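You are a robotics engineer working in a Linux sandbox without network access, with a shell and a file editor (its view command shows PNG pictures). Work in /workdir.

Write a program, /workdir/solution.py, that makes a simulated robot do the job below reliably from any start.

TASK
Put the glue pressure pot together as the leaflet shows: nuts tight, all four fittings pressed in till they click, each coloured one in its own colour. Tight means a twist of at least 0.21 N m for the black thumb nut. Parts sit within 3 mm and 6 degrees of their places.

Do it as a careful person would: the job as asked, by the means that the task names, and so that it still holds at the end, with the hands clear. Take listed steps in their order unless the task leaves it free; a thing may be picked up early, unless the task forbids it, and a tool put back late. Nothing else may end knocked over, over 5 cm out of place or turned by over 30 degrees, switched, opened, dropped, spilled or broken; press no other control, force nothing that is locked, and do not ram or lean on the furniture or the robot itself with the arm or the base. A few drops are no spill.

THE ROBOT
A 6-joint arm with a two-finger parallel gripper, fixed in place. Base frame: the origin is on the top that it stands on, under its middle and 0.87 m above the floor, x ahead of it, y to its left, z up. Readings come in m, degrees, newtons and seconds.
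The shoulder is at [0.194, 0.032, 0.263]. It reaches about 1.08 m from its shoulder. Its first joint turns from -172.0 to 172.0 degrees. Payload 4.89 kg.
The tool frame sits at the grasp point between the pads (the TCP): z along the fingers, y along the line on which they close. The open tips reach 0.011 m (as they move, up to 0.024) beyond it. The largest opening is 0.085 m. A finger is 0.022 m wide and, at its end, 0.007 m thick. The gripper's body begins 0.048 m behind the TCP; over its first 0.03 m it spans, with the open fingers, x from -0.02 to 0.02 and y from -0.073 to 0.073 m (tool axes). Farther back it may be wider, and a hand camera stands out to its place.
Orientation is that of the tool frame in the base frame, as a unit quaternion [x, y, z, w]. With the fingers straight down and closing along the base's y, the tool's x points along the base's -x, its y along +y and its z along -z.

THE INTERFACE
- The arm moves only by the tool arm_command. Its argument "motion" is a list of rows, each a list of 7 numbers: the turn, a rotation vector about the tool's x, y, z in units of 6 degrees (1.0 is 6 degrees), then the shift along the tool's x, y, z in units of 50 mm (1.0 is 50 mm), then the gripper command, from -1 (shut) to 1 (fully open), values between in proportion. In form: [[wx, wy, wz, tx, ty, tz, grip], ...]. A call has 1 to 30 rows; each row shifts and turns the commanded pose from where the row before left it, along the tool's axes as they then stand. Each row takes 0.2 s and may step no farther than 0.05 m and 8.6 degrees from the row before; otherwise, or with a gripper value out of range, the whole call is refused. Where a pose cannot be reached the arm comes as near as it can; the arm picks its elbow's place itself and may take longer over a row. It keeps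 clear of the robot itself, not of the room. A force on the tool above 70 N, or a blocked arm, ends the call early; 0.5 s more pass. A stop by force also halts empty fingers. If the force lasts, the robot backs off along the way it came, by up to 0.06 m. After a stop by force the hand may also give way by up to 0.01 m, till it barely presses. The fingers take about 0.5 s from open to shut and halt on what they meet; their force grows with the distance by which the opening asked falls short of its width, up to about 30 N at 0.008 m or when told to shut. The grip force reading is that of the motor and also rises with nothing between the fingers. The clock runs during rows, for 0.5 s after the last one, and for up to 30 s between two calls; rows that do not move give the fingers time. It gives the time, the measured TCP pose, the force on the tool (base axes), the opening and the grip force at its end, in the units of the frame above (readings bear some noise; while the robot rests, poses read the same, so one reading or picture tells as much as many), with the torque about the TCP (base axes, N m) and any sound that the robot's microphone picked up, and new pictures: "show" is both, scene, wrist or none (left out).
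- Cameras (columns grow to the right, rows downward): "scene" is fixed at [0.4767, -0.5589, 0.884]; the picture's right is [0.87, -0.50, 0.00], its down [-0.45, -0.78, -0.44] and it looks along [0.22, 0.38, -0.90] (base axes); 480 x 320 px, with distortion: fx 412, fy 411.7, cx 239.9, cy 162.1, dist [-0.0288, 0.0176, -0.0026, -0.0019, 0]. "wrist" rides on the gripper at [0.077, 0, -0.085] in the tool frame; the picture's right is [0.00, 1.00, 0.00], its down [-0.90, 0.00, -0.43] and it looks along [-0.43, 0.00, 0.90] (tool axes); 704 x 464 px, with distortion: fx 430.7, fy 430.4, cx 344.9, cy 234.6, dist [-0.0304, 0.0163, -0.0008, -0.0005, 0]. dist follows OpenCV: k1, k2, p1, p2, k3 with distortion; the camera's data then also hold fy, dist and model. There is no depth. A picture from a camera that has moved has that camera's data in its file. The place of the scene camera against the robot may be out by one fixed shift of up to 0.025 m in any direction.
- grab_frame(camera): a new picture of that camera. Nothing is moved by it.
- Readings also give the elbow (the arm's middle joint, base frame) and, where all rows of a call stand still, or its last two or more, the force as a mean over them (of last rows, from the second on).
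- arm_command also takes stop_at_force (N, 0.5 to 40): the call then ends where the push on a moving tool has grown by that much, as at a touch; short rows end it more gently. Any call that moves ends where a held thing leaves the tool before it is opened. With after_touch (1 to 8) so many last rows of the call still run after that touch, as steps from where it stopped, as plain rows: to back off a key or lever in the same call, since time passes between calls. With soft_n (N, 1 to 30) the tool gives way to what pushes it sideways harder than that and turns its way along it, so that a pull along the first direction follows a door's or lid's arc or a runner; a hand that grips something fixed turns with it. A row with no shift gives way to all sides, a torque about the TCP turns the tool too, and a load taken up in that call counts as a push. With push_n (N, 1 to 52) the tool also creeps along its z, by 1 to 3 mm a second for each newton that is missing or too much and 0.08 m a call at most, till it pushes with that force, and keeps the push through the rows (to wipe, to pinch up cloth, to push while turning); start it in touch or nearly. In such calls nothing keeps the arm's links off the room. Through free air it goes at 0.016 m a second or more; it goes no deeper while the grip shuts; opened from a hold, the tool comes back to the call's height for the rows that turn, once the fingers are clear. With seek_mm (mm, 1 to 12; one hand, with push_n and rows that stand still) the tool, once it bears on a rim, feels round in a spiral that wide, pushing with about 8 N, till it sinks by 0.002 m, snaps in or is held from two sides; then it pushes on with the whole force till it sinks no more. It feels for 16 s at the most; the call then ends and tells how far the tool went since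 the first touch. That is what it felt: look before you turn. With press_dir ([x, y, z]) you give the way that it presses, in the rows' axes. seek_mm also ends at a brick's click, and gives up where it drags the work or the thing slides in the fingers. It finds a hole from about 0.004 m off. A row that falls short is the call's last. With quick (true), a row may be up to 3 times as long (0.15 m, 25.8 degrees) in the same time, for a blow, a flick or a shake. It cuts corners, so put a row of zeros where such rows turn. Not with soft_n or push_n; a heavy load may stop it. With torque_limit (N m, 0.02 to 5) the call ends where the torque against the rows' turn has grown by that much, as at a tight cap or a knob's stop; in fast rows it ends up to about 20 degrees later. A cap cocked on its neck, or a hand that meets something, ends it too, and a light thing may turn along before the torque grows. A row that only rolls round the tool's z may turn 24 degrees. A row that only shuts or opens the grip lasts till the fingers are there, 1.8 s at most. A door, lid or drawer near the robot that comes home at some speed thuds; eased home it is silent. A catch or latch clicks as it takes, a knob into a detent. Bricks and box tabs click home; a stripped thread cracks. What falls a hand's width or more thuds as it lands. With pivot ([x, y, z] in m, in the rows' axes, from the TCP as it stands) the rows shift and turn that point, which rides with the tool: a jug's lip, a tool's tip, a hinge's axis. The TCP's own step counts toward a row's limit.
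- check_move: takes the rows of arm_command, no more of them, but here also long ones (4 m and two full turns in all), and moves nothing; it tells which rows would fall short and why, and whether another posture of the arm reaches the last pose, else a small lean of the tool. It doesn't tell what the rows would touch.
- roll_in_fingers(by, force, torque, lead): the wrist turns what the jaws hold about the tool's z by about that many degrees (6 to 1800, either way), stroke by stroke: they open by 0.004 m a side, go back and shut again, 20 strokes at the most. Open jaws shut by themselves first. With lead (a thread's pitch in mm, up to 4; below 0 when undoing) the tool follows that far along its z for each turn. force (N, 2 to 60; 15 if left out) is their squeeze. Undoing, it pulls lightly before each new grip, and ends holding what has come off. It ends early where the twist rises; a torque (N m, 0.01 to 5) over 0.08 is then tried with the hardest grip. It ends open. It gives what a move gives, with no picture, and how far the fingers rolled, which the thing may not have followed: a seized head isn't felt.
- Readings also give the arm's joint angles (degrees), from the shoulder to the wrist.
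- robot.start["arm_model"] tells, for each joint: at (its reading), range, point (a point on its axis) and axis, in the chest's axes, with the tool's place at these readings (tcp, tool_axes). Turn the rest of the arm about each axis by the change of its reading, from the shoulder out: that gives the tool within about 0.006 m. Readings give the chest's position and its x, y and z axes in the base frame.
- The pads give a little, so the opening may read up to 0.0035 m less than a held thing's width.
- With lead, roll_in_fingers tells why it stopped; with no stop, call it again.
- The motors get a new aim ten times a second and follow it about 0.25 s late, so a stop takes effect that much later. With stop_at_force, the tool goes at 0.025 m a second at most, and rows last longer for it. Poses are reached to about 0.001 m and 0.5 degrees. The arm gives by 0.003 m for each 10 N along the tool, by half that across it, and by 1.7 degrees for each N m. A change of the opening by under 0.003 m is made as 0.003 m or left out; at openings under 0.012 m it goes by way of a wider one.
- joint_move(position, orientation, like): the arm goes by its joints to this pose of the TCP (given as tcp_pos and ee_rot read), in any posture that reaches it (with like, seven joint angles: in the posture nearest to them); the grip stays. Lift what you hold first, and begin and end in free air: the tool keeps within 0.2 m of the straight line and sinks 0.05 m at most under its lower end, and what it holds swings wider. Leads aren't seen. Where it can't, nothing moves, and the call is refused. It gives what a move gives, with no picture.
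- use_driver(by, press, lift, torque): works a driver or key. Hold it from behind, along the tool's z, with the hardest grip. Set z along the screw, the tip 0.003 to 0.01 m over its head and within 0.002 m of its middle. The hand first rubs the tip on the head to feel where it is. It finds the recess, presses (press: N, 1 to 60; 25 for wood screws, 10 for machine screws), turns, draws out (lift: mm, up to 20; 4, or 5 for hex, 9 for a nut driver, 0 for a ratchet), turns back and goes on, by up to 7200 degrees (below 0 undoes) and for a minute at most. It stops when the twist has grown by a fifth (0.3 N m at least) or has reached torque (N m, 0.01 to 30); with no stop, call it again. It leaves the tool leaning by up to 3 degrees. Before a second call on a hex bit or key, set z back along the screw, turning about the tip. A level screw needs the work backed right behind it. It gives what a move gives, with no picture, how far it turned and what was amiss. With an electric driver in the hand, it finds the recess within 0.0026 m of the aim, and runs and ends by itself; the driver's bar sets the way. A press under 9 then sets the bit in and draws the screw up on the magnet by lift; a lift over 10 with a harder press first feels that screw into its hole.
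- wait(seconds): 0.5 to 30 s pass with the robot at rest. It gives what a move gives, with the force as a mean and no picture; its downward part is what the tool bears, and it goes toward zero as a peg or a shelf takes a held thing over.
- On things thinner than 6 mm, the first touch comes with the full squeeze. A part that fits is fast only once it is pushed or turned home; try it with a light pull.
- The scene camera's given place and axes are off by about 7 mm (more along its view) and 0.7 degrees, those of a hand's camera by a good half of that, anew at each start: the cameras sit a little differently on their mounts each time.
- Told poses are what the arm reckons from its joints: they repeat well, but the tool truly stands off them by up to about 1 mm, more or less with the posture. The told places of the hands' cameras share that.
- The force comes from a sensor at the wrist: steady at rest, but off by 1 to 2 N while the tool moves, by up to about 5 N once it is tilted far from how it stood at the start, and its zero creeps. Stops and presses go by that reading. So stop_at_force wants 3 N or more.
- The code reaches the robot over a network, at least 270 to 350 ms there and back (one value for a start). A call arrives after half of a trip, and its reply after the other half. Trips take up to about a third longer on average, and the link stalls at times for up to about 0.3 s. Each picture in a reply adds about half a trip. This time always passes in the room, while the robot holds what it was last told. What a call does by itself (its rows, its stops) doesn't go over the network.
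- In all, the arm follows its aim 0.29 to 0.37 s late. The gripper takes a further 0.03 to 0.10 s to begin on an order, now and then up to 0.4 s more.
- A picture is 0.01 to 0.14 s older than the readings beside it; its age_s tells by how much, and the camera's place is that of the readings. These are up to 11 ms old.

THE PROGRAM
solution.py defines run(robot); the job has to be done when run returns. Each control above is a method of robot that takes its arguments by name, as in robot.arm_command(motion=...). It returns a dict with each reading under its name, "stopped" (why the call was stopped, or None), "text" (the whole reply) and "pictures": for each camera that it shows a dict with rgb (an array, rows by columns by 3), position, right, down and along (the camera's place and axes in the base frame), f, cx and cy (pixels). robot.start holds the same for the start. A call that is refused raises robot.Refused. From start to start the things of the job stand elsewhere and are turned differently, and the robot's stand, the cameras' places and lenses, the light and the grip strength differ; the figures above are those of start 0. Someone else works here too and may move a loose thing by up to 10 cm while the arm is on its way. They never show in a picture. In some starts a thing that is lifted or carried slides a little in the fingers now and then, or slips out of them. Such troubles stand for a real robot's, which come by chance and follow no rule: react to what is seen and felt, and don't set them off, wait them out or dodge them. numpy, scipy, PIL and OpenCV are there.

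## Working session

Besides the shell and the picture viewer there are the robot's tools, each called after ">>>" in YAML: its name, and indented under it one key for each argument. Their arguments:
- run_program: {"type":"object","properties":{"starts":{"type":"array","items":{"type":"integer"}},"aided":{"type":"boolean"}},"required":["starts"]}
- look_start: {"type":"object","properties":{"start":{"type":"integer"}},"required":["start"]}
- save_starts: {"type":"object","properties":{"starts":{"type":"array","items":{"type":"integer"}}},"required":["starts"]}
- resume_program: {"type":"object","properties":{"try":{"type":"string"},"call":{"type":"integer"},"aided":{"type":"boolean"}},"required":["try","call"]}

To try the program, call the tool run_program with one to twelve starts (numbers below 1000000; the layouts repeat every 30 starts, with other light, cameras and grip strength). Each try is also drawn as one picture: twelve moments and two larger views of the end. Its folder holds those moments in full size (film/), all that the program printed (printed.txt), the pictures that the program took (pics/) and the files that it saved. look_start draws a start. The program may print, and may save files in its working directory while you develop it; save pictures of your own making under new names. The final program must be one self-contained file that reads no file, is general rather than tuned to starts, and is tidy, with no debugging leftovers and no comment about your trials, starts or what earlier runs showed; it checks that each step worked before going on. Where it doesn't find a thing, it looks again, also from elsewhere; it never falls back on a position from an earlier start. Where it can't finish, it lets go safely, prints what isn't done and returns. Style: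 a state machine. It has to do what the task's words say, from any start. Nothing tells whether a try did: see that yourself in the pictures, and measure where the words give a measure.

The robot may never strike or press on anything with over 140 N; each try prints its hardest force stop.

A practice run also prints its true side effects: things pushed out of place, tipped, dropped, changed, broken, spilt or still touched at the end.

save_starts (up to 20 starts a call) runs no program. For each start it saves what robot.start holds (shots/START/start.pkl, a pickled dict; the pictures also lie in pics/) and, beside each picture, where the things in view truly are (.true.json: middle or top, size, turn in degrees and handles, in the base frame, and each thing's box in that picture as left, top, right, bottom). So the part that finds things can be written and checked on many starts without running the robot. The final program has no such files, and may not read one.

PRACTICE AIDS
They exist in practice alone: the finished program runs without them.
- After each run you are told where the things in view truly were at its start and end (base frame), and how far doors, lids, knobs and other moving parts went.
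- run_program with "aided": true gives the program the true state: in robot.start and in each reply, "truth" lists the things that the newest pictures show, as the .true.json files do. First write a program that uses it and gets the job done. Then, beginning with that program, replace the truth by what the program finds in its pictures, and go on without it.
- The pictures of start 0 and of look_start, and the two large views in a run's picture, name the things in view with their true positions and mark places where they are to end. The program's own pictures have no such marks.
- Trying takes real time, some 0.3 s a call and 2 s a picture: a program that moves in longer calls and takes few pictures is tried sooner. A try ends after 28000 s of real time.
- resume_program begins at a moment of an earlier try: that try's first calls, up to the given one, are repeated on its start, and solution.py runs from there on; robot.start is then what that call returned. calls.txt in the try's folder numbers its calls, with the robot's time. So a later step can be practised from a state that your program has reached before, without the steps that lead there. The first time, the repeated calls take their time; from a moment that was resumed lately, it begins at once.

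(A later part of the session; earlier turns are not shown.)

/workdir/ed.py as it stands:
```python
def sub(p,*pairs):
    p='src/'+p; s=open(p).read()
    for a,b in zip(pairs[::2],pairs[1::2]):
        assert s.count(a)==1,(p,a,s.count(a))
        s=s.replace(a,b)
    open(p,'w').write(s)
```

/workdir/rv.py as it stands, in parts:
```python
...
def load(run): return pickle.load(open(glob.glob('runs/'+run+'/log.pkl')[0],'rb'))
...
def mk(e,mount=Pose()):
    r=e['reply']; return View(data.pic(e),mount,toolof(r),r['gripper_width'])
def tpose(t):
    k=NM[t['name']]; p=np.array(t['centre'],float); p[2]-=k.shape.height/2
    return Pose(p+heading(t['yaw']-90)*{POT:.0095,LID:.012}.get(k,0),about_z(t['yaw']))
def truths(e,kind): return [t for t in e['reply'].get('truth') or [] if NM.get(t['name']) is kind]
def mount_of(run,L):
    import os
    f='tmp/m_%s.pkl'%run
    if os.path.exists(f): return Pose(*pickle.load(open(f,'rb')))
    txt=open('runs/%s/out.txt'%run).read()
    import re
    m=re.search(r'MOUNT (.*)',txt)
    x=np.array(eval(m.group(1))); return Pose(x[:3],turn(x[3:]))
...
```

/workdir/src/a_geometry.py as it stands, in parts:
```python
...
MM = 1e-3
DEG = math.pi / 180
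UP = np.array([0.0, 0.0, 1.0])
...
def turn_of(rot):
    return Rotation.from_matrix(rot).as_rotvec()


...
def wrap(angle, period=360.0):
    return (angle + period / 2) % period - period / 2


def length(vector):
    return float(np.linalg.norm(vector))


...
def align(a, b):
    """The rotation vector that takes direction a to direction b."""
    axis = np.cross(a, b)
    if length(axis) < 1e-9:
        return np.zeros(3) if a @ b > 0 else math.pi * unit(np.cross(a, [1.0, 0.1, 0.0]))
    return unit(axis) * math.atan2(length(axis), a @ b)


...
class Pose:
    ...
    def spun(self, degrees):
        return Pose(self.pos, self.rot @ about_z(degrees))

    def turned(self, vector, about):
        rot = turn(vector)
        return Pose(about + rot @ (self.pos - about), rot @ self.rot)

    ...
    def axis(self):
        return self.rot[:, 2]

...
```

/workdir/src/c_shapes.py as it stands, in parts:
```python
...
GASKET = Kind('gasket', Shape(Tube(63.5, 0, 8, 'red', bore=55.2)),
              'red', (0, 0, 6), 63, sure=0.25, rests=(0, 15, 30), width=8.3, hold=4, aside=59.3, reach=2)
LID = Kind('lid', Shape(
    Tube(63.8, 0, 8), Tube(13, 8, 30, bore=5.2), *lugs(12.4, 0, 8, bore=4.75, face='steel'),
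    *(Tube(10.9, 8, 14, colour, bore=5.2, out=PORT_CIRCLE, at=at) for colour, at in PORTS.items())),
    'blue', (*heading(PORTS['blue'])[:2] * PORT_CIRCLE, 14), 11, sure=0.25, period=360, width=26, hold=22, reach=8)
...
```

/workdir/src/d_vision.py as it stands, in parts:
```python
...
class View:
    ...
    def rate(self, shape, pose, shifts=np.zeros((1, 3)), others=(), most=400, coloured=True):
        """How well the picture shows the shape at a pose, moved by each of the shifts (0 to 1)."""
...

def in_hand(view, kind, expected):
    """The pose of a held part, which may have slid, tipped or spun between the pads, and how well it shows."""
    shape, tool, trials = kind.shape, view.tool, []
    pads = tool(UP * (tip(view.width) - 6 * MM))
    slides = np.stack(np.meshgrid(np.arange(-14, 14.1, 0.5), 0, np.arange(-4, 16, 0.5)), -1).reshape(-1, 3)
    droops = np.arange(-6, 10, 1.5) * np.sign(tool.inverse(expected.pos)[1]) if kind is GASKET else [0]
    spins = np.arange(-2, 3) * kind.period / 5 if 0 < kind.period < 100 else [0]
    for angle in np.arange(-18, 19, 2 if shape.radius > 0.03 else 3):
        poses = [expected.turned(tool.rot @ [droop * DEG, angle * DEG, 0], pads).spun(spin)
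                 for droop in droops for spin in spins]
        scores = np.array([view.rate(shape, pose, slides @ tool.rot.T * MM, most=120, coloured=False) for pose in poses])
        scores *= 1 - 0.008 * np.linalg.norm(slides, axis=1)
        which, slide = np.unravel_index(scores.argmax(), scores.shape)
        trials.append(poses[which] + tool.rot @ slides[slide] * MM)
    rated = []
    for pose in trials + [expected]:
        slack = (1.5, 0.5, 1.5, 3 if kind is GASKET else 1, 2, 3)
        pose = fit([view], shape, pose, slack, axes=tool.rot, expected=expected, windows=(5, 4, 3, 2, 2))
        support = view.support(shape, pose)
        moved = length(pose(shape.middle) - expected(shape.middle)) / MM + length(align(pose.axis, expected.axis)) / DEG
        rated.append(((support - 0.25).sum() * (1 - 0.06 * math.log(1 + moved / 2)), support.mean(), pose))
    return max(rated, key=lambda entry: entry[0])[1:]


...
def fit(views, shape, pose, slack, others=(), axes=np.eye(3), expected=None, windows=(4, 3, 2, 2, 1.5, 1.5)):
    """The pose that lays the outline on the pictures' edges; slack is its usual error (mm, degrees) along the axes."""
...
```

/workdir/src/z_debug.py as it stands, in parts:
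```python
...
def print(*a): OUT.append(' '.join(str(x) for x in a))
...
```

```bash
cd /workdir && sed -n 1,270p src/g_job.py
```

```text
# ---------------------------------------------------------------- the job

@dataclass(frozen=True)
class Step:
    """A part and its seat on the pot. Lengths are in mm, the level from the pot's foot."""
    kind: Kind
    level: float
    entry: float
    out: float = 0
    at: float = 0
    drop: float = 0

    @property
    def pose(self):
        return Pose((heading(self.at) * self.out + UP * self.level) * MM)


STEPS = (Step(STRAINER, 14, 6), Step(GASKET, 105, 5, drop=6), Step(LID, 113, 24),
         *(Step(WASHER, 121, 16, STUD_CIRCLE, at) for at in STUDS),
         *(Step(NUT, 136.3, 1, STUD_CIRCLE, at) for at in STUDS),
         Step(RISER, 71.5, 71),
         *(Step(kind, 114.5, 12, PORT_CIRCLE, PORTS[colour])
           for kind, colour in ((REGULATOR, 'blue'), (GAUGE, 'dark'), (VALVE, 'red'))))
FITTINGS = (RISER, REGULATOR, GAUGE, VALVE)
NUT_DOWN = 128.5 * MM
SNUG, TIGHT = 0.08, 0.32
PATIENCE = 10

State = Enum('State', 'SURVEY ORIENT CALIBRATE TAKE_STOCK NEXT_STEP LOCATE SEARCH APPROACH GRASP CARRY AIM SEAT '
                      'THREAD PRESS RELEASE CHECK PRESS_TOP TIGHTEN BACK_OFF GIVE_UP FINISH')


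class Job:
    """The state machine. Each state is a method that gives the next one, or raises a Setback."""

    def __init__(self, robot):
        self.robot, self.arm = robot, Arm(robot)
        self.bench = Bench(self.arm.tool.pos[2] - 0.05)
        self.planner = Planner(self.bench, self.arm.kinematics)
        self.steps, self.tightened, self.setbacks = list(STEPS), False, 0
        self.fallback = State.SURVEY    # where to go on after a setback
        self.views = []                 # of the whole bench
        self.part = None                # that is being worked on
        self.shunned = []               # lines along which the fingers have been tried on it
        self.leads = None               # where it might be, once it is lost
        self.stage = 0                  # which of its berths it is bound for
        self.grip = None                # its pose in the tool frame
        self.origin = None              # the tool's pose when it was taken
        self.berth = self.goal = self.view = None

    def run(self):
        state = State.SURVEY
        while state:
            try:
                state = getattr(self, state.name.lower())()
            except (Setback, self.robot.Refused) as trouble:
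                print(f'{state.name}: {trouble}')
                self.setbacks += 1
                state = (State.BACK_OFF if self.setbacks <= PATIENCE
                         else State.GIVE_UP if self.setbacks <= PATIENCE + 2 else self.report())

    # ---- helpers

    @property
    def step(self):
        return self.steps[0]

    @property
    def held(self):
        return self.arm.tool @ self.grip

    @property
    def load(self):
        """Points all over the hand and what it holds."""
        if self.arm.holding:
            return np.r_[hand_points(self.part.kind.loosened(self.grip)), self.grip(self.part.kind.shape.hull)]
        return hand_points(round(max(self.arm.opening, self.arm.width), 3))

    def go(self, tool, look=False):
        return self.arm.travel(tool, self.load, self.bench.tubes(), look)

    def rise(self):
        self.arm.glide(self.arm.tool + UP * headroom(self.arm.tool(self.load), self.bench.tubes()))

    def look(self, target, yaw, distance, lean=0):
        return self.go(self.planner.viewpoint(target, yaw, distance, lean, self.load), look=True)

    def looks(self, wishes):
        """The views wished for, as far as there is a place to take them from."""
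        for wish in wishes:
            try:
                tool = self.planner.viewpoint(*wish, self.load)
            except Setback:
                continue
            yield self.go(tool, look=True)

    def sweep(self, centre, offset=0):
        """Wide views of a place, and then of all round it."""
        self.arm.opening = WIDEST
        outward = self.arm.kinematics.bearing(centre)
        targets = [centre] + [centre + 0.26 * heading(outward + offset + 60 * k) for k in range(6)]
        return self.looks([(target, 0, 0.42, -15) for target in targets])

    def track(self, view, in_the_way=()):
        """Follow the pot, which gives way a little when it is worked on. Once the lid is on, go by that."""
        parts = self.bench.assembly
        base = next((part for part in parts if part.kind is LID), parts[0])
        shape, others = base.kind.shape, [(part.kind.shape, part.pose) for part in parts if part is not base] + list(in_the_way)
        pose = settle(view, shape, base.pose, 8 * MM, 0, others, coloured=False)[1]
        pose = fit([view], shape, pose, (3, 3, 1, 0.01, 0.01, 3), others)
        if view.support(shape, pose, others).mean() < 0.25:
            found = find(self.look(base.middle, 0, 0.35, -10), base.kind, base.foot, 0.2, count=3)
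            if found and found[0][0] > base.kind.sure:
                pose = found[0][1].spun(-round(wrap(found[0][1].yaw - base.pose.yaw) / base.kind.period) * base.kind.period)
                self.bench.pot = (pose @ base.pose.inverse @ self.bench.pot).level
            raise Setback('the pot is not where it was')
        self.bench.pot = (pose @ base.pose.inverse @ self.bench.pot).level

    def berths(self):
        """Where the part may go: to its seat; failing that, to stand on a free spot; failing that, to lie on one."""
        kind, homes = self.step.kind, self.bench.homes
        entry, drop = (kind.holder.height / MM, 3) if kind.holder else (0, 10)
        roomy = [home.pose.pos for home in homes if home.kind in (LID, GASKET)]
        return ([Berth(self.bench.pot @ self.step.pose, self.step.entry, self.step.drop, final=True)],
                [Berth(home.pose, entry, drop) for home in homes if home.kind.holder is kind.holder],
                [Berth(Pose(spot, about_z(self.arm.kinematics.bearing(spot) + 180)), 0, 10, lying=True)
                 for spot in roomy if max(kind.rests) > 80])

    def choose_berth(self):
        """Settle where the held part goes and how it is turned there, as it now lies in the fingers."""
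        for self.stage, berths in list(enumerate(self.berths()))[self.stage:]:
            placing = self.planner.placing(self.part.kind, self.grip, berths, self.goal or self.arm.tool, steady=0.3 if self.goal else 0.02)
            if placing:
                self.berth, self.goal = placing[1], placing[2] @ self.grip.inverse
                return
        raise Setback(f'there is no place to bring the {self.part.kind.name} to')

    def hunt(self, place):
        """Parts of the kind wanted that are not accounted for, in wide views that begin at a place."""
        kind, bench, tried = self.step.kind, self.bench, []
        lid = [part for part in bench.assembly if part.kind is LID]
        top = bench.pot(UP * (121 if lid else 108) * MM)
        for view in itertools.chain(self.sweep(place), self.sweep(bench.pot.pos, 30)):
            others = bench.things()
            found = (find(view, kind, np.r_[place[:2], bench.floor - 3 * MM], 0.6, tilts=kind.rests, others=others, count=10)
                     + find(view, kind, top, 0.08, tilts=kind.rests, others=others, count=5))
            for rating, pose in distinct(kind, found):
                lead = Part(kind, pose)
                known = any(other.kind is kind and length((other.middle - lead.middle)[:2]) < 20 * MM
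                            for other in bench.loose + tried)
                if rating > 0.8 * kind.sure and not known and not bench.has_fitted(lead):
                    tried.append(lead)
                    yield lead

    def lose(self, place):
        """Begin a search for the part, which was last known to be at this place."""
        self.bench.loose = [part for part in self.bench.loose if part is not self.part]
        self.leads, self.part, self.shunned = self.hunt(np.r_[place[:2], self.bench.floor]), None, []
        return State.SEARCH

    def in_seat(self, pose):
        """Whether a part at this pose sits where the present step wants it."""
        miss = self.bench.pot.inverse(pose.pos) - self.step.pose.pos
        return length(miss[:2]) < 2.5 * MM and abs(miss[2]) < 2.5 * MM and pose.tilt < 3

    def enter(self, pose):
        """Count the part as one with the pot."""
        self.part, self.fallback = Part(self.step.kind, self.bench.pot.inverse @ pose.level), State.CHECK
        self.bench.fitted.append(self.part)

    def tick_off(self):
        if self.step.kind in FITTINGS and not self.arm.clicked:
            return State.PRESS_TOP
        self.steps.pop(0)
        return State.NEXT_STEP

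    def report(self):
        missing = [f'fit the {step.kind.name}' for step in self.steps] + ['tighten the nuts'] * (not self.tightened)
        print('Not done: ' + ', '.join(missing) + '.' if missing else 'The pressure pot is put together.')

    # ---- getting to know the bench

    def survey(self):
        """Find the pot where the scene camera looks, and take pictures all round it from high up."""
        scene = self.robot.start['pictures']['scene']
        hint = scene['position'] - np.array(scene['along']) * (scene['position'][2] + 0.05) / scene['along'][2]
        for view in self.sweep(hint):
            found = find(view, POT, hint, 0.35, spread=0.15, count=3)
            if found and found[0][0] > POT.sure:
                self.bench.pot = found[0][1]
                self.bench.floor = self.bench.pot.pos[2] + LEAFLET_HEIGHT + 0.02
                self.views = list(self.sweep(self.bench.pot.pos))
                return State.ORIENT
        raise Setback('the pot is nowhere to be seen')

    def orient(self):
        """Tell the pot's front by its label, and the leaflet by the same tint of paper."""
        label = np.array([heading(LABEL + angle) * 54.6 + UP * z for angle in range(-30, 31, 5) for z in (40, 45, 50)]) * MM
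        watcher = self.robot.start['pictures']['scene']['position']
        for pot in sorted((self.bench.pot.spun(angle) for angle in (0, 120, 240)), key=lambda pot: length(pot(label[19]) - watcher)):
            view = self.look(pot(UP * 0.07), pot.yaw + LABEL + 180 - self.arm.kinematics.bearing(pot.pos), 0.44, 5)
            pot = fit([view], POT.shape, settle(view, POT.shape, pot, 0.03, 0.03)[1], (5, 5, 10, 1, 1, 5))
            v, u, _ = view.pixels(pot(label))
            if view.rate(POT.shape, pot)[0] > POT.sure and view.colours[COLOURS.index('teal')][v, u].mean() < 0.4:
                self.bench.pot = pot.level
                self.bench.floor = pot.pos[2] + 15 * MM
                self.views.append(view)
                self.bench.map_leaflet(self.views, np.median(view.tint[v, u], axis=0))
                return State.CALIBRATE
        raise Setback('the label of the pot is nowhere to be seen')

    def calibrate(self):
        """Learn how the camera truly sits on the hand, from views all round the lid."""
        def sight(view, place, reach):
            return max(find(view, LID, place, reach, spread=0.03, count=3), default=(0, None), key=lambda entry: entry[0])

        rating, lid = max((sight(view, self.bench.pot.pos, 0.6) for view in self.views), key=lambda entry: entry[0])
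        if rating < LID.sure:
            raise Setback('the lid is nowhere to be seen')
        views, poses = [], []
        for yaw, distance, lean in ((-130, 0.2, 0), (-50, 0.24, 10), (-10, 0.19, -20), (40, 0.2, 0), (130, 0.2, -10)):
            views.append(self.look(lid(LID.shape.middle), yaw, distance, lean))
            rating, pose = sight(views[-1], lid.pos, 0.15)
            if rating < LID.sure:
                raise Setback('the lid is not where it was')
            poses.append(fit(views[-1:], LID.shape, pose, (5, 5, 10, 0.01, 0.01, 5)))
        change = np.r_[np.concatenate([np.c_[np.eye(3), -view.told.rot] for view in views]), 0.05 * np.eye(6)[3:]]
        rough = np.linalg.lstsq(change, np.r_[np.concatenate([pose.pos for pose in poses]), 0, 0, 0], rcond=None)[0]
        mount, lid = calibrate(views, LID.shape, Pose(rough[:3], poses[2].rot), Pose(rough[3:]), (5, 4, 3, 3, 2, 2, 1.5, 1.5, 1.5))
        if min(view.support(LID.shape, lid).mean() for view in views) < 0.4:
            raise Setback('the views of the lid do not agree')
        self.arm.mount, self.bench.floor = mount, lid.pos[2]
        for view in self.views:
            view.camera = view.told @ mount
        self.fallback = State.TAKE_STOCK
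        return State.TAKE_STOCK

    def take_stock(self):
        """Measure the pot, and list the loose parts. If any is missing, look round once more."""
        bench = self.bench
        views = [self.look(bench.pot(UP * 0.1), yaw, 0.24, -10) for yaw in (50, -50)]
        pot = settle(views[0], POT.shape, bench.pot, 0.03, 0.03)[1]
        rating, pot = triangulate(views, POT, pot)
        if rating < POT.sure:
            raise Setback('the pot does not show clearly')
        bench.pot, wanted = pot, Counter(step.kind for step in STEPS)
        missing = [kind for kind in wanted if bench.take_stock(self.views, kind, wanted[kind]) < wanted[kind]]
        if missing:
            self.views += self.sweep(pot.pos, 30)
            for kind in missing:
                bench.take_stock(self.views, kind, wanted[kind])
        for part in bench.loose:
            if not part.kind.holder:
                part.pose.pos[2] = bench.floor
        bench.homes, self.views = list(bench.loose), []
        return State.NEXT_STEP

    # ---- fitting a part

    def next_step(self):
        """Go on with the leaflet's next step."""
        self.setbacks, self.shunned, self.leads, self.part, self.arm.clicked = 0, [], None, None, False
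        if not self.steps:
            return State.FINISH
        if self.step.kind in FITTINGS and not self.tightened:
            self.fallback = State.TIGHTEN
            return State.TIGHTEN
        self.fallback = State.LOCATE
        known = [part for part in self.bench.loose if part.kind is self.step.kind]
        self.part = min(known, key=lambda part: length(part.middle - self.bench.pot.pos), default=None)
```

```bash
cd /workdir && sed -n 271,520p src/g_job.py; cat src/z_debug.py; cat rv.py
```

```text
        return State.LOCATE

    def locate(self):
        """Measure the part from two sides."""
        if not self.part:
            return self.lose(self.arm.tool.pos)
        lead, kind = self.part, self.part.kind
        self.arm.opening = 50 * MM
        views = list(self.looks([(lead.middle, yaw, 0.26 if kind.shape.radius > 0.03 else 0.19, -5) for yaw in (-45, 45)]))
        others = self.bench.around(lead.middle, but=lead)
        tilts = (0,) if lead in self.bench.homes else kind.rests
        found = [triangulate(views, kind, pose, others) for view in views
                 for _, pose in find(view, kind, lead.foot, 0.03, tilts=tilts, others=others, count=3)[:2]]
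        rating, pose = max(found, key=lambda entry: entry[0], default=(0, None))
        if rating < kind.sure or self.bench.has_fitted(Part(kind, pose)):
            if self.leads is None:
                return self.lose(lead.middle)
            self.bench.loose = [part for part in self.bench.loose if part is not lead]
            return State.SEARCH
        if kind is GAUGE and pose.tilt < 8:
            pose = pose.spun(needle_yaw(views[-1], pose) - pose.yaw)
        lead.pose = pose
        self.bench.loose = [part for part in self.bench.loose if part is not lead]
        self.leads, self.part = None, self.bench.note(kind, pose)
        if self.in_seat(pose):
            self.bench.loose.remove(self.part)
            self.enter(pose)
            return self.tick_off()
        return State.APPROACH

    def search(self):
        """Follow up the next thing that looks like the lost part."""
        lead = next(self.leads, None)
        if not lead:
            print(f'The {self.step.kind.name} is nowhere to be seen.')
            return State.GIVE_UP
        self.part = self.bench.note(lead.kind, lead.pose)
        return State.LOCATE

    def approach(self):
        """Choose a grasp, go just above it, and see that the part is still there."""
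        part, shape = self.part, self.part.kind.shape
        for self.stage in range(part.pose.tilt > 8, 3):
            tool = self.planner.grasp(part, self.berths()[self.stage], self.shunned)
            if tool:
                break
        else:
            raise Setback(f'there is no way to take the {part.kind.name}')
        self.grip = tool.inverse @ part.pose
        self.arm.opening = part.kind.spread(self.grip)
        lift = part.pose(shape.hull)[:, 2].max() + 12 * MM - tool(hand_points(self.arm.opening))[:, 2].min()
        view, others = self.go(tool + UP * lift, look=True), self.bench.around(part.middle, but=part)
        pose = fit([view], shape, part.pose, (2, 2, 1, 0.3, 0.3, 2), others, windows=(8, 6, 4, 3, 2, 2))
        if view.support(shape, pose, others).mean() < 0.25:
            raise Setback(f'the {part.kind.name} is not where it was')
        self.goal, part.pose = tool + (pose.pos - part.pose.pos), pose
        return State.GRASP

    def grasp(self):
        """Come down over the part, close on it and ease it up. If a finger lands on a board's edge, hold it higher."""
        arm, kind, span = self.arm, self.part.kind, self.part.kind.span(self.grip)
        self.shunned.append(self.goal.rot[:, 1])
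        if arm.feel(self.goal, 6, 5 * MM):
            if arm.tool.pos[2] - self.goal.pos[2] > 10 * MM:
                raise Setback(f'something is in the way of the {kind.name}')
            arm.glide(arm.tool + UP * (tip(span) - tip(arm.width) + 0.5 * MM))
        arm.grip(0)
        if abs(arm.width - span) > 4.5 * MM:
            raise Setback(f'the fingers did not close on the {kind.name}')
        self.grip, self.origin = arm.tool.inverse @ self.part.pose, arm.tool
        self.grip.pos[1] = (self.goal.inverse @ self.part.pose).pos[1]
        self.bench.loose.remove(self.part)
        arm.holding, arm.clicked = span, False
        if arm.feel(arm.tool + UP * 8 * MM, 15, 2 * MM):
            arm.let_go(kind.spread(self.grip))
            self.bench.loose.append(self.part)
            raise Setback(f'the {kind.name} is stuck')
        self.goal = None
        return State.CARRY

    def carry(self):
        self.choose_berth()
        self.view = self.go(self.goal + UP * (self.berth.entry + 20) * MM, look=True)
        return State.AIM

    def aim(self):
        """See the part in the fingers and its seat in one picture, and line them up."""
        arm, kind = self.arm, self.part.kind
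        for _ in range(5):
            support, pose = in_hand(self.view, kind, self.held)
            if support < 0.28 and self.berth.final:
                print(f'The {kind.name} sits badly in the fingers.')
                self.stage, self.goal = 1, None
                return State.CARRY
            if support >= 0.28:
                self.grip = arm.tool.inverse @ pose
            if self.berth.final:
                self.track(self.view, [(kind.shape, pose)])
            self.choose_berth()
            above = self.goal + UP * (self.berth.entry + 5) * MM
            off = length(above(self.grip.pos) - self.held.pos), length(turn_of(above.rot @ arm.tool.rot.T)) / DEG
            if off[0] < 1.5 * MM and off[1] < 1.5:
                break
            self.view = arm.glide(above, look=True) if off[0] < 30 * MM and off[1] < 14 else self.go(above, look=True)
        return State.SEAT

    def seat(self):
        """Lower the part till it bears, and feel for the way in if it has caught on the rim."""
        arm, berth, kind = self.arm, self.berth, self.part.kind

        def caught():
            return (arm.tool.pos[2] - self.goal.pos[2]) / MM > max(3.3, min(berth.entry / 3, 5), berth.drop)

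        arm.feel(self.goal + UP * (-5 if berth.final else -15) * MM, 4)
        if berth.entry and caught():
            arm.seek(-UP)
            arm.feel(arm.tool + UP * (self.goal.pos[2] - 5 * MM - arm.tool.pos[2]), 5)
            if caught():
                raise Setback(f'the {kind.name} does not go in')
        if not berth.final:
            return State.RELEASE
        return State.THREAD if kind is NUT else State.PRESS if kind in FITTINGS else State.RELEASE

    def thread(self):
        """Start the nut on its stud, and try it with a light pull."""
        arm = self.arm
        arm.screw(240, self.held)
        start = arm.tool
        arm.feel(start + UP * 5 * MM, 4, MM)
        if arm.tool.pos[2] - start.pos[2] > 2.5 * MM:
            self.goal = None
            raise Setback('the nut did not take the thread')
        return State.RELEASE

    def press(self):
        self.arm.feel(self.arm.tool + UP * -13 * MM, 32, MM)
        return State.RELEASE

    def release(self):
        kind, pose = self.part.kind, self.goal @ self.grip
        self.arm.let_go(kind.loosened(self.grip))
        if self.berth.final:
            self.enter(pose)
        else:
            self.part, self.shunned = self.bench.note(kind, pose), []
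            self.setbacks += 1
        self.rise()
        return self.fallback

    def check(self):
        """See that the part sits in its place: from above, and from the sides if that does not show it."""
        bench, part, kind = self.bench, self.part, self.part.kind
        self.arm.opening = WIDEST
        target = bench.pot((part.pose.pos + UP * 0.11) / 2)
        for view in self.looks([(target, 0, 0.24, -18), (target, -70, 0.24, 10), (target, 70, 0.24, 10)]):
            self.track(view)
            others = [(other.kind.shape, other.pose) for other in bench.assembly[:-1]]
            pose = fit([view], kind.shape, bench.pot @ part.pose, (2, 2, 1, 1, 1, 2), others)
            if self.in_seat(pose) and view.support(kind.shape, pose, others).mean() > 0.25:
                part.pose = bench.pot.inverse @ pose.level
                return self.tick_off()
        bench.fitted.remove(part)
        self.fallback, self.part = State.LOCATE, bench.note(kind, bench.pot @ part.pose)
        raise Setback(f'the {kind.name} does not seem to be in its place')

    def press_top(self):
        """Press a fitting that has not clicked home with the tips of the shut fingers."""
        arm, bench = self.arm, self.bench
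        top = (bench.pot @ self.part.pose)(UP * self.part.kind.shape.height)
        tools = [Pose(top + UP * tip(0), hand(arm.kinematics.bearing(top) + yaw)) for yaw in range(-90, 90, 15)]
        tool = max(tools, key=lambda tool: clearance((tool + UP * 12 * MM)(hand_points(0.0)), bench.tubes()))
        arm.grip(0)
        self.go(tool + UP * 12 * MM)
        arm.feel(tool + UP * -20 * MM, 40, 1.5 * MM)
        self.rise()
        if not arm.clicked:
            raise Setback(f'the {self.part.kind.name} has not clicked')
        return State.CHECK

    def tighten(self):
        """Run all nuts down, then go round tightening them till none turns any farther."""
        nuts = [part for part in self.bench.fitted if part.kind is NUT]
        for nut in nuts:
            self.drive(nut, SNUG)
        for _ in range(5):
            if max([self.drive(nut, TIGHT) for nut in nuts]) < 20:
                self.tightened = True
                return State.NEXT_STEP
        raise Setback('the nuts do not stay tight')

    def drive(self, nut, torque):
        """Turn a nut till it takes the torque; gives the degrees that this took."""
        arm, bench, total = self.arm, self.bench, 0.0

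        def over():
            place = bench.pot(nut.pose.pos + UP * (NUT.hold - NUT.reach) * MM)
            return Pose(place + UP * tip(NUT.width * MM), hand(arm.kinematics.bearing(place)))

        arm.opening = NUT.spread(Pose())
        self.track(self.go(over() + UP * 30 * MM, look=True))
        arm.feel(over(), 6, 5 * MM)
        if arm.tool.pos[2] - over().pos[2] > 3 * MM:
            raise Setback('something is in the way of a nut')
        for _ in range(5):
            rolled, tight = arm.roll(900, torque)
            total += rolled
            nut.pose.pos[2] = max(NUT_DOWN, nut.pose.pos[2] - rolled / 360 * THREAD * MM)
            if tight:
                self.rise()
                return total
        raise Setback('a nut turns without getting tight')

    # ---- trouble, and the end

    def back_off(self):
        """Get clear after a setback, and take the step up again."""
        arm = self.arm
        if arm.holding:
            self.rise()
            return State.CARRY
        if arm.opening < 10 * MM and self.part:
            arm.let_go(self.part.kind.spread(self.grip))
        self.rise()
        if self.fallback is State.LOCATE and self.part not in self.bench.loose:
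            return self.lose(arm.tool.pos)
        return self.fallback

    def give_up(self):
        """Put what is in the fingers back where it came from."""
        if self.arm.holding:
            self.go(self.origin + UP * 45 * MM)
            self.arm.feel(self.origin + UP * -10 * MM, 4)
            self.arm.let_go(self.part.kind.loosened(self.grip))
        return State.FINISH

    def finish(self):
        self.rise()
        self.arm.glide(self.arm.tool + UP * 0.08)
        return self.report()


def run(robot):
    Job(robot).run()


# ================================================================ development wrapper
import pickle, time, traceback, builtins
NM = {'pot':'pressure pot','strainer':'glue strainer','gasket':'lid gasket','lid':'pressure pot lid','washer':'thick washer','thumb nut':'black thumb nut',
      'blue regulator':'blue air regulator','black gauge':'black pressure gauge','red valve':'red safety valve','riser pipe':'brass riser pipe'}
LOG = []; TRUTH = {}; OUT = []; DBG = dict(state='', n=0)
def print(*a): OUT.append(' '.join(str(x) for x in a))
class Spy:
    def __init__(s, r):
        s.r, s.start, s.Refused = r, r.start, r.Refused
        s.keep('start', {}, r.start)
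    def keep(s, name, kw, rep):
        e = dict(rep); e['pictures'] = {k: dict(c, rgb=cv2.imencode('.png', c['rgb'])[1]) for k, c in (rep.get('pictures') or {}).items()}
        LOG.append(dict(call=name, kw=kw, tag=DBG['state'], name=DBG.get('kind'), reply=e))
        for n in {t['name'] for t in rep.get('truth') or []}: TRUTH[n] = [t for t in rep['truth'] if t['name'] == n]
    def __getattr__(s, name):
        def f(**kw):
            rep = getattr(s.r, name)(**kw); s.keep(name, kw, rep)
            tx = [l[:60] for l in rep['text'].split('\n') if l.startswith(('heard', 'the tool went'))]
            if name != 'arm_command': print('      roll', rep.get('fingers rolled'), rep['stopped'], rep['wrist_torque'], rep['wrist_force'], *tx)
            elif tx or 'push_n' in kw or (rep['stopped'] and 'as much as' not in rep['stopped']): print('      ', *tx, str(rep['stopped'])[:70], rep['wrist_force'])
            return rep
        return f
def err(kind, pose):
    T = TRUTH.get(NM[kind.name])
    if not T: return ''
    c = pose(kind.shape.middle - heading(270) * {'pot': .0095, 'lid': .012}.get(kind.name, 0))
    t = min(T, key=lambda t: length(c - t['centre']))
    return 'err %s tilt %.0f/%s yaw %.0f' % (((c - t['centre']) / MM).round(1), pose.tilt, t['tilt'], wrap(pose.yaw - t['yaw'], kind.period or 360))
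def spy_on(name):
    inner = getattr(Job, name)
    def outer(s):
        DBG['state'] = name; DBG['kind'] = s.steps[0].kind.name if s.steps else None; t0 = time.process_time(); n0 = len(LOG); x = ''
        try:
            nxt = inner(s); p = s.part
            if name in ('survey', 'orient', 'take_stock'): x = err(POT, s.bench.pot) + ' leaflet %d' % len(s.bench.leaflet)
            if name == 'take_stock': x += ''.join('\n      %s %s' % (q.kind.name, err(q.kind, q.pose)) for q in s.bench.loose)
            if name == 'calibrate': x = 'floor %.1f MOUNT %s' % (s.bench.floor / MM, np.r_[s.arm.mount.pos, turn_of(s.arm.mount.rot)].round(5).tolist())
            if name in ('locate', 'search', 'approach') and p: x = '%s %s' % (p.middle.round(3), err(p.kind, p.pose))
            if name == 'approach': x += ' stage %d yaw %.0f lean %.0f' % (s.stage, split(s.goal.rot)[0], slant(s.goal.rot))
            if name == 'grasp': x = 'w %.1f grip %.0f' % (s.arm.width / MM, s.arm.reply['grasp_force'])
            if name == 'aim' and s.goal: x = 'held %s | pot %s | yaw %.0f lean %.0f' % (err(p.kind, s.held), err(POT, s.bench.pot), split(s.goal.rot)[0], slant(s.goal.rot))
            if name in ('seat', 'thread', 'press'): x = 'at %s F %s' % (((s.held.pos - s.goal(s.grip.pos)) / MM).round(1), s.arm.reply['wrist_force'])
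            if name == 'check':
                x = 'miss %s %s' % (min(((p.pose.pos - k.pose.pos) / MM for k in STEPS if k.kind is p.kind), key=length).round(1), err(p.kind, s.bench.pot @ p.pose))
            return nxt
        finally:
            if name not in ('next_step', 'back_off', 'carry', 'release'): print('%-9s %-8s #%d t%.0f c%.1f %s %s' % (name, (DBG['kind'] or '').split()[-1:] and DBG['kind'].split()[-1], len(LOG) - 1, s.arm.reply['t'], time.process_time() - t0, ' '.join(NOTES), x))
            NOTES.clear()
    setattr(Job, name, outer)
NOTES = []
for st in State: spy_on(st.name.lower())
def noting(name, fmt, states):
    inner = globals()[name]
    def outer(*a, **k):
        r = inner(*a, **k)
        if DBG['state'] in states: NOTES.append(fmt(r))
        return r
    globals()[name] = outer
noting('triangulate', lambda r: 'r%.2f' % r[0], ('locate',))
noting('in_hand', lambda r: 'h%.2f' % r[0], ('aim',))
_support = View.support
def support(s, shape, pose, others=()):
    r = _support(s, shape, pose, others)
    if len(others) or DBG['state'] in ('approach', 'calibrate'): NOTES.append('s%.2f' % r.mean())
    return r
View.support = support
def run(robot):
    np.set_printoptions(suppress=True)
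    try:
        job = Job(Spy(robot)); job.run()
        DBG['state'] = 'end'; job.arm.follow([job.arm.tool], 'both')
    except Exception:
        print(traceback.format_exc())
    finally:
        pickle.dump(LOG, open('log.pkl', 'wb'))
        open('out.txt', 'w').write('\n'.join(OUT) + '\n')
        builtins.print('\n'.join(l[:70] for l in OUT if l[:1].isupper())[-250:])
# helpers for new-style logs
import sys,glob,pickle,time,numpy as np,cv2,data
exec(compile(''.join(open(f).read() for f in sorted(glob.glob('src/[a-g]_*.py'))),'job','exec'),globals())
np.set_printoptions(suppress=True,linewidth=200)
NM={'pressure pot':POT,'glue strainer':STRAINER,'lid gasket':GASKET,'pressure pot lid':LID,'thick washer':WASHER,'black thumb nut':NUT,'blue air regulator':REGULATOR,'black pressure gauge':GAUGE,'red safety valve':VALVE,'brass riser pipe':RISER}
def load(run): return pickle.load(open(glob.glob('runs/'+run+'/log.pkl')[0],'rb'))
def toolof(r): return Pose(r['tcp_pos'],Rotation.from_quat(r['ee_rot']).as_matrix())
def mk(e,mount=Pose()):
    r=e['reply']; return View(data.pic(e),mount,toolof(r),r['gripper_width'])
def tpose(t):
    k=NM[t['name']]; p=np.array(t['centre'],float); p[2]-=k.shape.height/2
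    return Pose(p+heading(t['yaw']-90)*{POT:.0095,LID:.012}.get(k,0),about_z(t['yaw']))
def truths(e,kind): return [t for t in e['reply'].get('truth') or [] if NM.get(t['name']) is kind]
def mount_of(run,L):
    import os
    f='tmp/m_%s.pkl'%run
    if os.path.exists(f): return Pose(*pickle.load(open(f,'rb')))
    txt=open('runs/%s/out.txt'%run).read()
    import re
    m=re.search(r'MOUNT (.*)',txt)
    x=np.array(eval(m.group(1))); return Pose(x[:3],turn(x[3:]))
def gam(im,g=0.75): return (255*(im/255.)**g).astype('uint8')
def overlay(v,items,sc=2,half=None,others=()):
    im=cv2.resize(gam(v.rgb),None,fx=sc,fy=sc,interpolation=cv2.INTER_CUBIC)
    for sh,p in items:
        P,_=v.outline(sh,p,others); ok=v.pixels(P)[2]; uv=(v.project(P[ok])[0]+0.5)*sc-0.5
        for q in uv: cv2.circle(im,(int(round(q[0])),int(round(q[1]))),1,(0,255,0),-1)
    if half:
        c=((v.project(items[0][1](items[0][0].middle))[0]+0.5)*sc); h=int(half*sc)
        im=cv2.getRectSubPix(im,(2*h,2*h),(float(c[0]),float(c[1])))
    return im
if __name__=='__main__':
    # rv.py run cols scale idx...
    L=load(sys.argv[1]); ids=sys.argv[4:]
    ims=[]
    for i in ids:
        e=L[int(i.rstrip('s'))]; im=gam(data.pic(e,'scene' if i.endswith('s') else 'wrist')['rgb']); ims.append(cv2.resize(im,(704,464)))
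    data.mont(ims,int(sys.argv[2]),labels=['%s %s'%(i,L[int(i.rstrip('s'))]['tag']) for i in ids],scale=float(sys.argv[3]))
```

```bash
cd /workdir && grep -n "lid" runs/019_start13/out.txt | head -20; cat t_hand2.py | head -40; cat data.py
```

```text
7:      lid err [-0.3  0.1 -0.9] tilt 0/0 yaw 1
33:locate    lid      #47 t368 c2.5 r0.84 r0.84 [ 0.537  0.019 -0.108] err [-0.5  0.6 -0.7] tilt 0/0 yaw 1
34:approach  lid      #48 t376 c0.3 s0.83 [ 0.536  0.019 -0.108] err [-0.7  0.7 -1. ] tilt 0/0 yaw 1 stage 0 yaw 11 lean 0
35:grasp     lid      #51 t383 c0.0  w 25.6 grip 36
36:aim       lid      #53 t391 c1.2 h0.39 s0.52 h0.40 s0.47 held err [-0.9  1.5 -1.3] tilt 0/0 yaw 7 | pot err [-0.3  1.5 -2. ] tilt 0/0 yaw -0 | yaw 4 lean 0
38:seat      lid      #56 t403 c0.0  at [ 1.   1.8 -0.1] F [-0.5, 1.4, -1.9]
39:check     lid      #59 t410 c0.2 s0.43 s0.42 miss [ 0.  0. -0.] err [-2.   2.6 -1.1] tilt 0/0 yaw 15
import pickle,numpy as np
A=[pickle.load(open('tmp/h%d.pkl'%i,'rb')) for i in (0,1)]
for n in A[0]:
    a=np.array(A[0][n]+A[1].get(n,[])); print('%-9s n%3d score min %.2f med %.2f | mean'%(n,len(a),a[:,0].min(),np.median(a[:,0])),np.median(a[:,1:-1],0).round(1),'sd',a[:,1:-1].std(0).round(1),'max',abs(a[:,1:-1]).max(0).round(1),'t %.1f'%a[:,-1].mean())
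import pickle,glob,cv2,numpy as np
def load(run):
    L=pickle.load(open(glob.glob('runs/'+run+'/log.pkl')[0],'rb'))
    return L
def pic(e,cam='wrist'):
    c=dict(e['reply']['pictures'][cam]); c['rgb']=cv2.imdecode(c['rgb'],1); return c
RUNS=['013_start1']+['014_start%d'%i for i in range(2,10)]
def mont(ims,cols,path='tmp/o.png',labels=None,scale=1):
    h=max(i.shape[0] for i in ims); w=max(i.shape[1] for i in ims)
    rows=-(-len(ims)//cols); M=np.zeros((rows*h,cols*w,3),'uint8')
    for k,i in enumerate(ims):
        y,x=k//cols*h,k%cols*w; M[y:y+i.shape[0],x:x+i.shape[1]]=i[:,:,::-1]
        if labels: cv2.putText(M,str(labels[k]),(x+4,y+int(18/scale)),0,0.5/scale,(0,255,255),max(1,int(round(1/scale))))
    cv2.imwrite(path,cv2.resize(M,None,fx=scale,fy=scale,interpolation=cv2.INTER_AREA if scale<1 else cv2.INTER_CUBIC))
```

```bash
cd /workdir && cp -r src bak/src_019 && python - <<'E'
from ed import sub
sub('d_vision.py',
'''def in_hand(view, kind, expected):''',
'''def twist(view, shape, pose, others=()):
    """The best-rated of the poses that differ from this one by a small spin about its own axis."""
    return max((pose.spun(angle) for angle in np.arange(-25, 25.1, 1)),
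               key=lambda pose: view.rate(shape, pose, others=others, coloured=False)[0])


def in_hand(view, kind, expected):''',
'''    rated = []
    for pose in trials + [expected]:
        slack = (1.5, 0.5, 1.5, 3 if kind is GASKET else 1, 2, 3)
        pose = fit([view], shape, pose, slack, axes=tool.rot, expected=expected, windows=(5, 4, 3, 2, 2))
        support = view.support(shape, pose)
        moved = length(pose(shape.middle) - expected(shape.middle)) / MM + length(align(pose.axis, expected.axis)) / DEG
        rated.append(((support - 0.25).sum() * (1 - 0.06 * math.log(1 + moved / 2)), support.mean(), pose))
    return max(rated, key=lambda entry: entry[0])[1:]
''',
'''
    def refined(pose):
        slack = (1.5, 0.5, 1.5, 3 if kind is GASKET else 1, 2, 3)
        pose = fit([view], shape, pose, slack, axes=tool.rot, expected=expected, windows=(5, 4, 3, 2, 2))
        support = view.support(shape, pose)
        moved = length(pose(shape.middle) - expected(shape.middle)) / MM + length(align(pose.axis, expected.axis)) / DEG
        return (support - 0.25).sum() * (1 - 0.06 * math.log(1 + moved / 2)), support.mean(), pose

    rated = sorted(map(refined, trials + [expected]), key=lambda entry: -entry[0])
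    if kind is LID:
        rated += [refined(twist(view, shape, pose)) for _, _, pose in rated[:3]]
    return max(rated, key=lambda entry: entry[0])[1:]
''')
E
cat > t_spin.py <<'E'
from rv import *
run='019_start13'; L=load(run); M=mount_of(run,L)
for i in (52,53,59):
    e=L[i]; v=mk(e,M); t=truths(e,LID)[0]; p=tpose(t)
    for d in (0,-7,7,-14,20):
        q=p.spun(d)+np.array([1,-1,0.5])*MM; t0=time.time()
        if i<59:
            s,r=in_hand(v,LID,q)
        else:
            r=fit([v],LID.shape,twist(v,LID.shape,q),(2,2,1,1,1,2)); s=v.support(LID.shape,r).mean()
        print(i,d,'%.2f'%s,((r.pos-p.pos)/MM).round(1),'%.1f'%wrap(r.yaw-p.yaw),'t %.1f'%(time.time()-t0))
E
export OMP_NUM_THREADS=1 OPENBLAS_NUM_THREADS=1; python t_spin.py
```

```text
52 0 0.85 [-0.3  0.2 -1.4] 0.1 t 0.9
52 -7 0.42 [-0.4 -0.3 -0.5] 0.1 t 0.8
52 7 0.49 [ 0.1 -0.1 -1.7] -0.3 t 0.8
52 -14 0.81 [-0.3  0.2 -1.4] 0.1 t 0.8
52 20 0.37 [ 0.4 -0.7 -2.9] 0.4 t 0.8
53 0 0.85 [ 0.   0.4 -1.3] 0.6 t 0.9
53 -7 0.64 [ 0.3  0.1 -1.5] 0.5 t 0.8
53 7 0.38 [ 0.6 -0.5 -1.6] -0.7 t 0.8
53 -14 0.49 [ 0.6 -0.1 -1.6] 0.5 t 0.8
53 20 0.27 [ 0.5 -0.6 -3.8] 0.2 t 0.8
59 0 0.60 [ 0.1 -0.3  0.1] 0.5 t 0.2
59 -7 0.60 [ 0.1 -0.3  0.1] 0.5 t 0.1
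59 7 0.60 [ 0.1 -0.3  0.1] 0.5 t 0.1
59 -14 0.60 [ 0.1 -0.3  0.1] 0.5 t 0.1
59 20 0.60 [ 0.1 -0.3  0.1] 0.5 t 0.1
```

```bash
cd /workdir && cp bak/src_019/d_vision.py src/ && python - <<'E'
from ed import sub
sub('d_vision.py',
'''def in_hand(view, kind, expected):
    """The pose of a held part, which may have slid, tipped or spun between the pads, and how well it shows."""
''',
'''def twist(view, shape, pose, others=()):
    """The small spin about its own axis with which a part's outline fits best, in degrees."""
    return max(range(-25, 26), key=lambda spin: view.rate(shape, pose.spun(spin), others=others, coloured=False)[0])


def in_hand(view, kind, expected):
    """How well a held part shows, and its pose; it may have slid, tipped or spun between the pads."""
    found = [slid(view, kind, expected)]
    if kind is LID:
        spin = wrap(found[0][1].yaw + twist(view, kind.shape, found[0][1]) - expected.yaw)
        found.append(slid(view, kind, expected.spun(spin)))
    return max(found, key=lambda entry: entry[0])


def slid(view, kind, expected):
    """The same, for a part that has spun but little."""
''')
E
sed -i 's/twist(v,LID.shape,q)/q.spun(twist(v,LID.shape,q))/; s/q=p.spun(d)+/q=p.spun(d).turned(v.tool.rot@[0,(d%5-2)*3*DEG,0],p.pos+UP*0.02)+/' t_spin.py
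export OMP_NUM_THREADS=1 OPENBLAS_NUM_THREADS=1; python t_spin.py
```

```text
52 0 0.47 [ 0.3 -0.3 -2.1] 0.0 t 1.1
52 -7 0.40 [ 0.3 -0.6 -2.3] 0.3 t 1.0
52 7 0.40 [ 0.3 -0.5 -2.3] 0.3 t 1.0
52 -14 0.39 [ 0.4 -0.7 -2.6] 0.4 t 1.0
52 20 0.37 [ 0.4 -0.7 -2.7] 0.6 t 1.0
53 0 0.49 [-0.1 -0.1 -1.2] 0.3 t 1.2
53 -7 0.44 [ 0.7 -0.3 -2.1] 0.5 t 1.0
53 7 0.41 [ 0.5 -0.4 -1.7] -0.5 t 1.0
53 -14 0.40 [ 0.8 -0.4 -2.3] 0.5 t 1.0
53 20 0.34 [-0.3 -0.7  0.4] 2.2 t 1.0
59 0 0.27 [ 2.8 -1.4  0.6] 3.6 t 0.2
59 -7 0.67 [-0.1 -0.1 -0.3] 0.3 t 0.1
59 7 0.60 [ 0.1 -0.3  0.1] 0.5 t 0.1
59 -14 0.45 [ 1.  -0.6  0.4] 0.3 t 0.1
59 20 0.27 [ 2.8 -1.4  0.6] 3.6 t 0.1
```

```bash
cd /workdir && cat > t_spin2.py <<'E'
from rv import *
run='019_start13'; L=load(run); M=mount_of(run,L)
e=L[52]; v=mk(e,M); t=truths(e,LID)[0]; p=tpose(t); s,p=in_hand(v,LID,p); print(s,p.tilt)
tool=v.tool; shape=LID.shape
for tipd in (-6,3,6):
  for off in ([0,0,0],[1,-1,0.5]):
    expected=p.turned(v.tool.rot@[0,tipd*DEG,0],p.pos+UP*0.02)+np.array(off)*MM
    s,r=slid(v,LID,expected); print(tipd,off,'%.2f'%s,(tool.rot.T@(r.pos-p.pos)/MM).round(1),(tool.rot.T@turn_of(r.rot@p.rot.T)/DEG).round(1))
E
export OMP_NUM_THREADS=1 OPENBLAS_NUM_THREADS=1; python t_spin2.py
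```

```text
0.8567422958114426 0.1774377222758452
-6 [0, 0, 0] 0.86 [-0.  0.  0.] [ 0.  -0.1  0. ]
-6 [1, -1, 0.5] 0.85 [-0. -0.  0.] [-0. -0. -0.]
3 [0, 0, 0] 0.85 [0. 0. 0.] [0. 0. 0.]
3 [1, -1, 0.5] 0.85 [-0. -0.  0.] [-0.  0. -0.]
6 [0, 0, 0] 0.85 [0. 0. 0.] [0. 0. 0.]
6 [1, -1, 0.5] 0.84 [-0.  -0.1  0. ] [-0.  0. -0.]
```

```bash
cd /workdir && cat > t_spin.py <<'E'
from rv import *
run='019_start13'; L=load(run); M=mount_of(run,L); rng=np.random.default_rng(0)
for i in (52,53):
    e=L[i]; v=mk(e,M); t=truths(e,LID)[0]; p=tpose(t); s,p=in_hand(v,LID,p); tool=v.tool
    for k in range(12):
        d=rng.uniform(-20,20); tp=rng.uniform(-12,12)*(k%2); sl=np.array([rng.uniform(-5,5),rng.normal()*0.4,rng.uniform(-8,2)])
        q=p.spun(d).turned(tool.rot@[0,tp*DEG,0],p.pos+UP*0.02)+tool.rot@sl*MM; t0=time.time()
        s,r=in_hand(v,LID,q)
        print(i,'%.0f %.0f'%(d,tp),sl.round(1),'-> %.2f'%s,(tool.rot.T@(r.pos-p.pos)/MM).round(1),(tool.rot.T@turn_of(r.rot@p.rot.T)/DEG).round(1),'t %.1f'%(time.time()-t0))
E
export OMP_NUM_THREADS=1 OPENBLAS_NUM_THREADS=1; python t_spin.py
```

```text
52 5 -0 [-4.6  0.   0.1] -> 0.85 [-0.  0.  0.] [ 0. -0.  0.] t 1.0
52 17 3 [ 2.3 -0.3  1.4] -> 0.86 [-0. -0.  0.] [ 0. -0.  0.] t 1.0
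52 13 -0 [ 3.6 -0.1 -0.7] -> 0.86 [ 0.  0. -0.] [ 0. -0.  0.] t 1.0
52 -13 9 [ 0.4  0.2 -3.8] -> 0.85 [0. 0. 0.] [0. 0. 0.] t 1.1
52 -19 -0 [ 1.7  0.1 -1.8] -> 0.85 [ 0.  0. -0.] [ 0. -0.  0.] t 1.1
52 -5 12 [ 4.8 -0.2 -1.5] -> 0.86 [ 0. -0. -0.] [ 0.  0. -0.] t 1.0
52 8 -0 [-3.6  0.2 -2.7] -> 0.85 [ 0.  0. -0.] [0. 0. 0.] t 1.0
52 -8 -0 [ 3.9  0.3 -4.4] -> 0.85 [ 0.  0. -0.] [ 0. -0.  0.] t 1.0
52 3 -0 [ 0.9  0.3 -4.1] -> 0.85 [-0.  0.  0.] [ 0. -0.  0.] t 1.0
52 16 -7 [1.2 0.7 0.3] -> 0.85 [-0.  0.  0.] [ 0. -0.  0.] t 1.0
52 11 -0 [ 3.8  0.3 -4.6] -> 0.85 [ 0.  0. -0.] [ 0. -0.  0.] t 1.0
52 -14 -1 [ 3.  -0.5 -7.5] -> 0.86 [ 0. -0. -0.] [-0. -0. -0.] t 1.1
53 -4 -0 [-4.1 -0.2 -5. ] -> 0.86 [ 0.  0. -0.] [-0.  0. -0.] t 1.1
53 7 -7 [ 4.4  0.3 -6.9] -> 0.86 [ 0.  0. -0.] [ 0. -0. -0.] t 1.1
53 5 0 [-0.6 -0.2 -3. ] -> 0.86 [ 0.  0. -0.] [-0.  0. -0.] t 1.1
53 -3 3 [ 5.  -0.3 -3.4] -> 0.86 [ 0.  0. -0.] [-0.  0. -0.] t 1.1
53 10 -0 [ 0.3 -0.3 -3.9] -> 0.86 [ 0.  0. -0.] [-0.  0. -0.] t 1.1
53 9 5 [ 4.3  0.2 -0.7] -> 0.85 [ 0.  0. -0.] [ 0.  0. -0.] t 1.1
53 17 0 [-4.9  0.6  1.8] -> 0.85 [-0.  0.  0.] [0. 0. 0.] t 1.1
53 18 -8 [4.7 0.1 0.2] -> 0.86 [0. 0. 0.] [ 0. -0. -0.] t 1.2
53 -1 -0 [ 3.   0.4 -5.3] -> 0.86 [ 0.  0. -0.] [0. 0. 0.] t 1.2
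53 2 -1 [ 4.3 -0.3 -0.7] -> 0.86 [ 0.  0. -0.] [-0. -0. -0.] t 1.2
53 5 -0 [ 2.2  0.  -0.4] -> 0.86 [0. 0. 0.] [ 0.  0. -0.] t 1.1
53 1 10 [-4.3  0.6 -7.3] -> 0.86 [-0.  0.  0.] [ 0.  0. -0.] t 1.1
```

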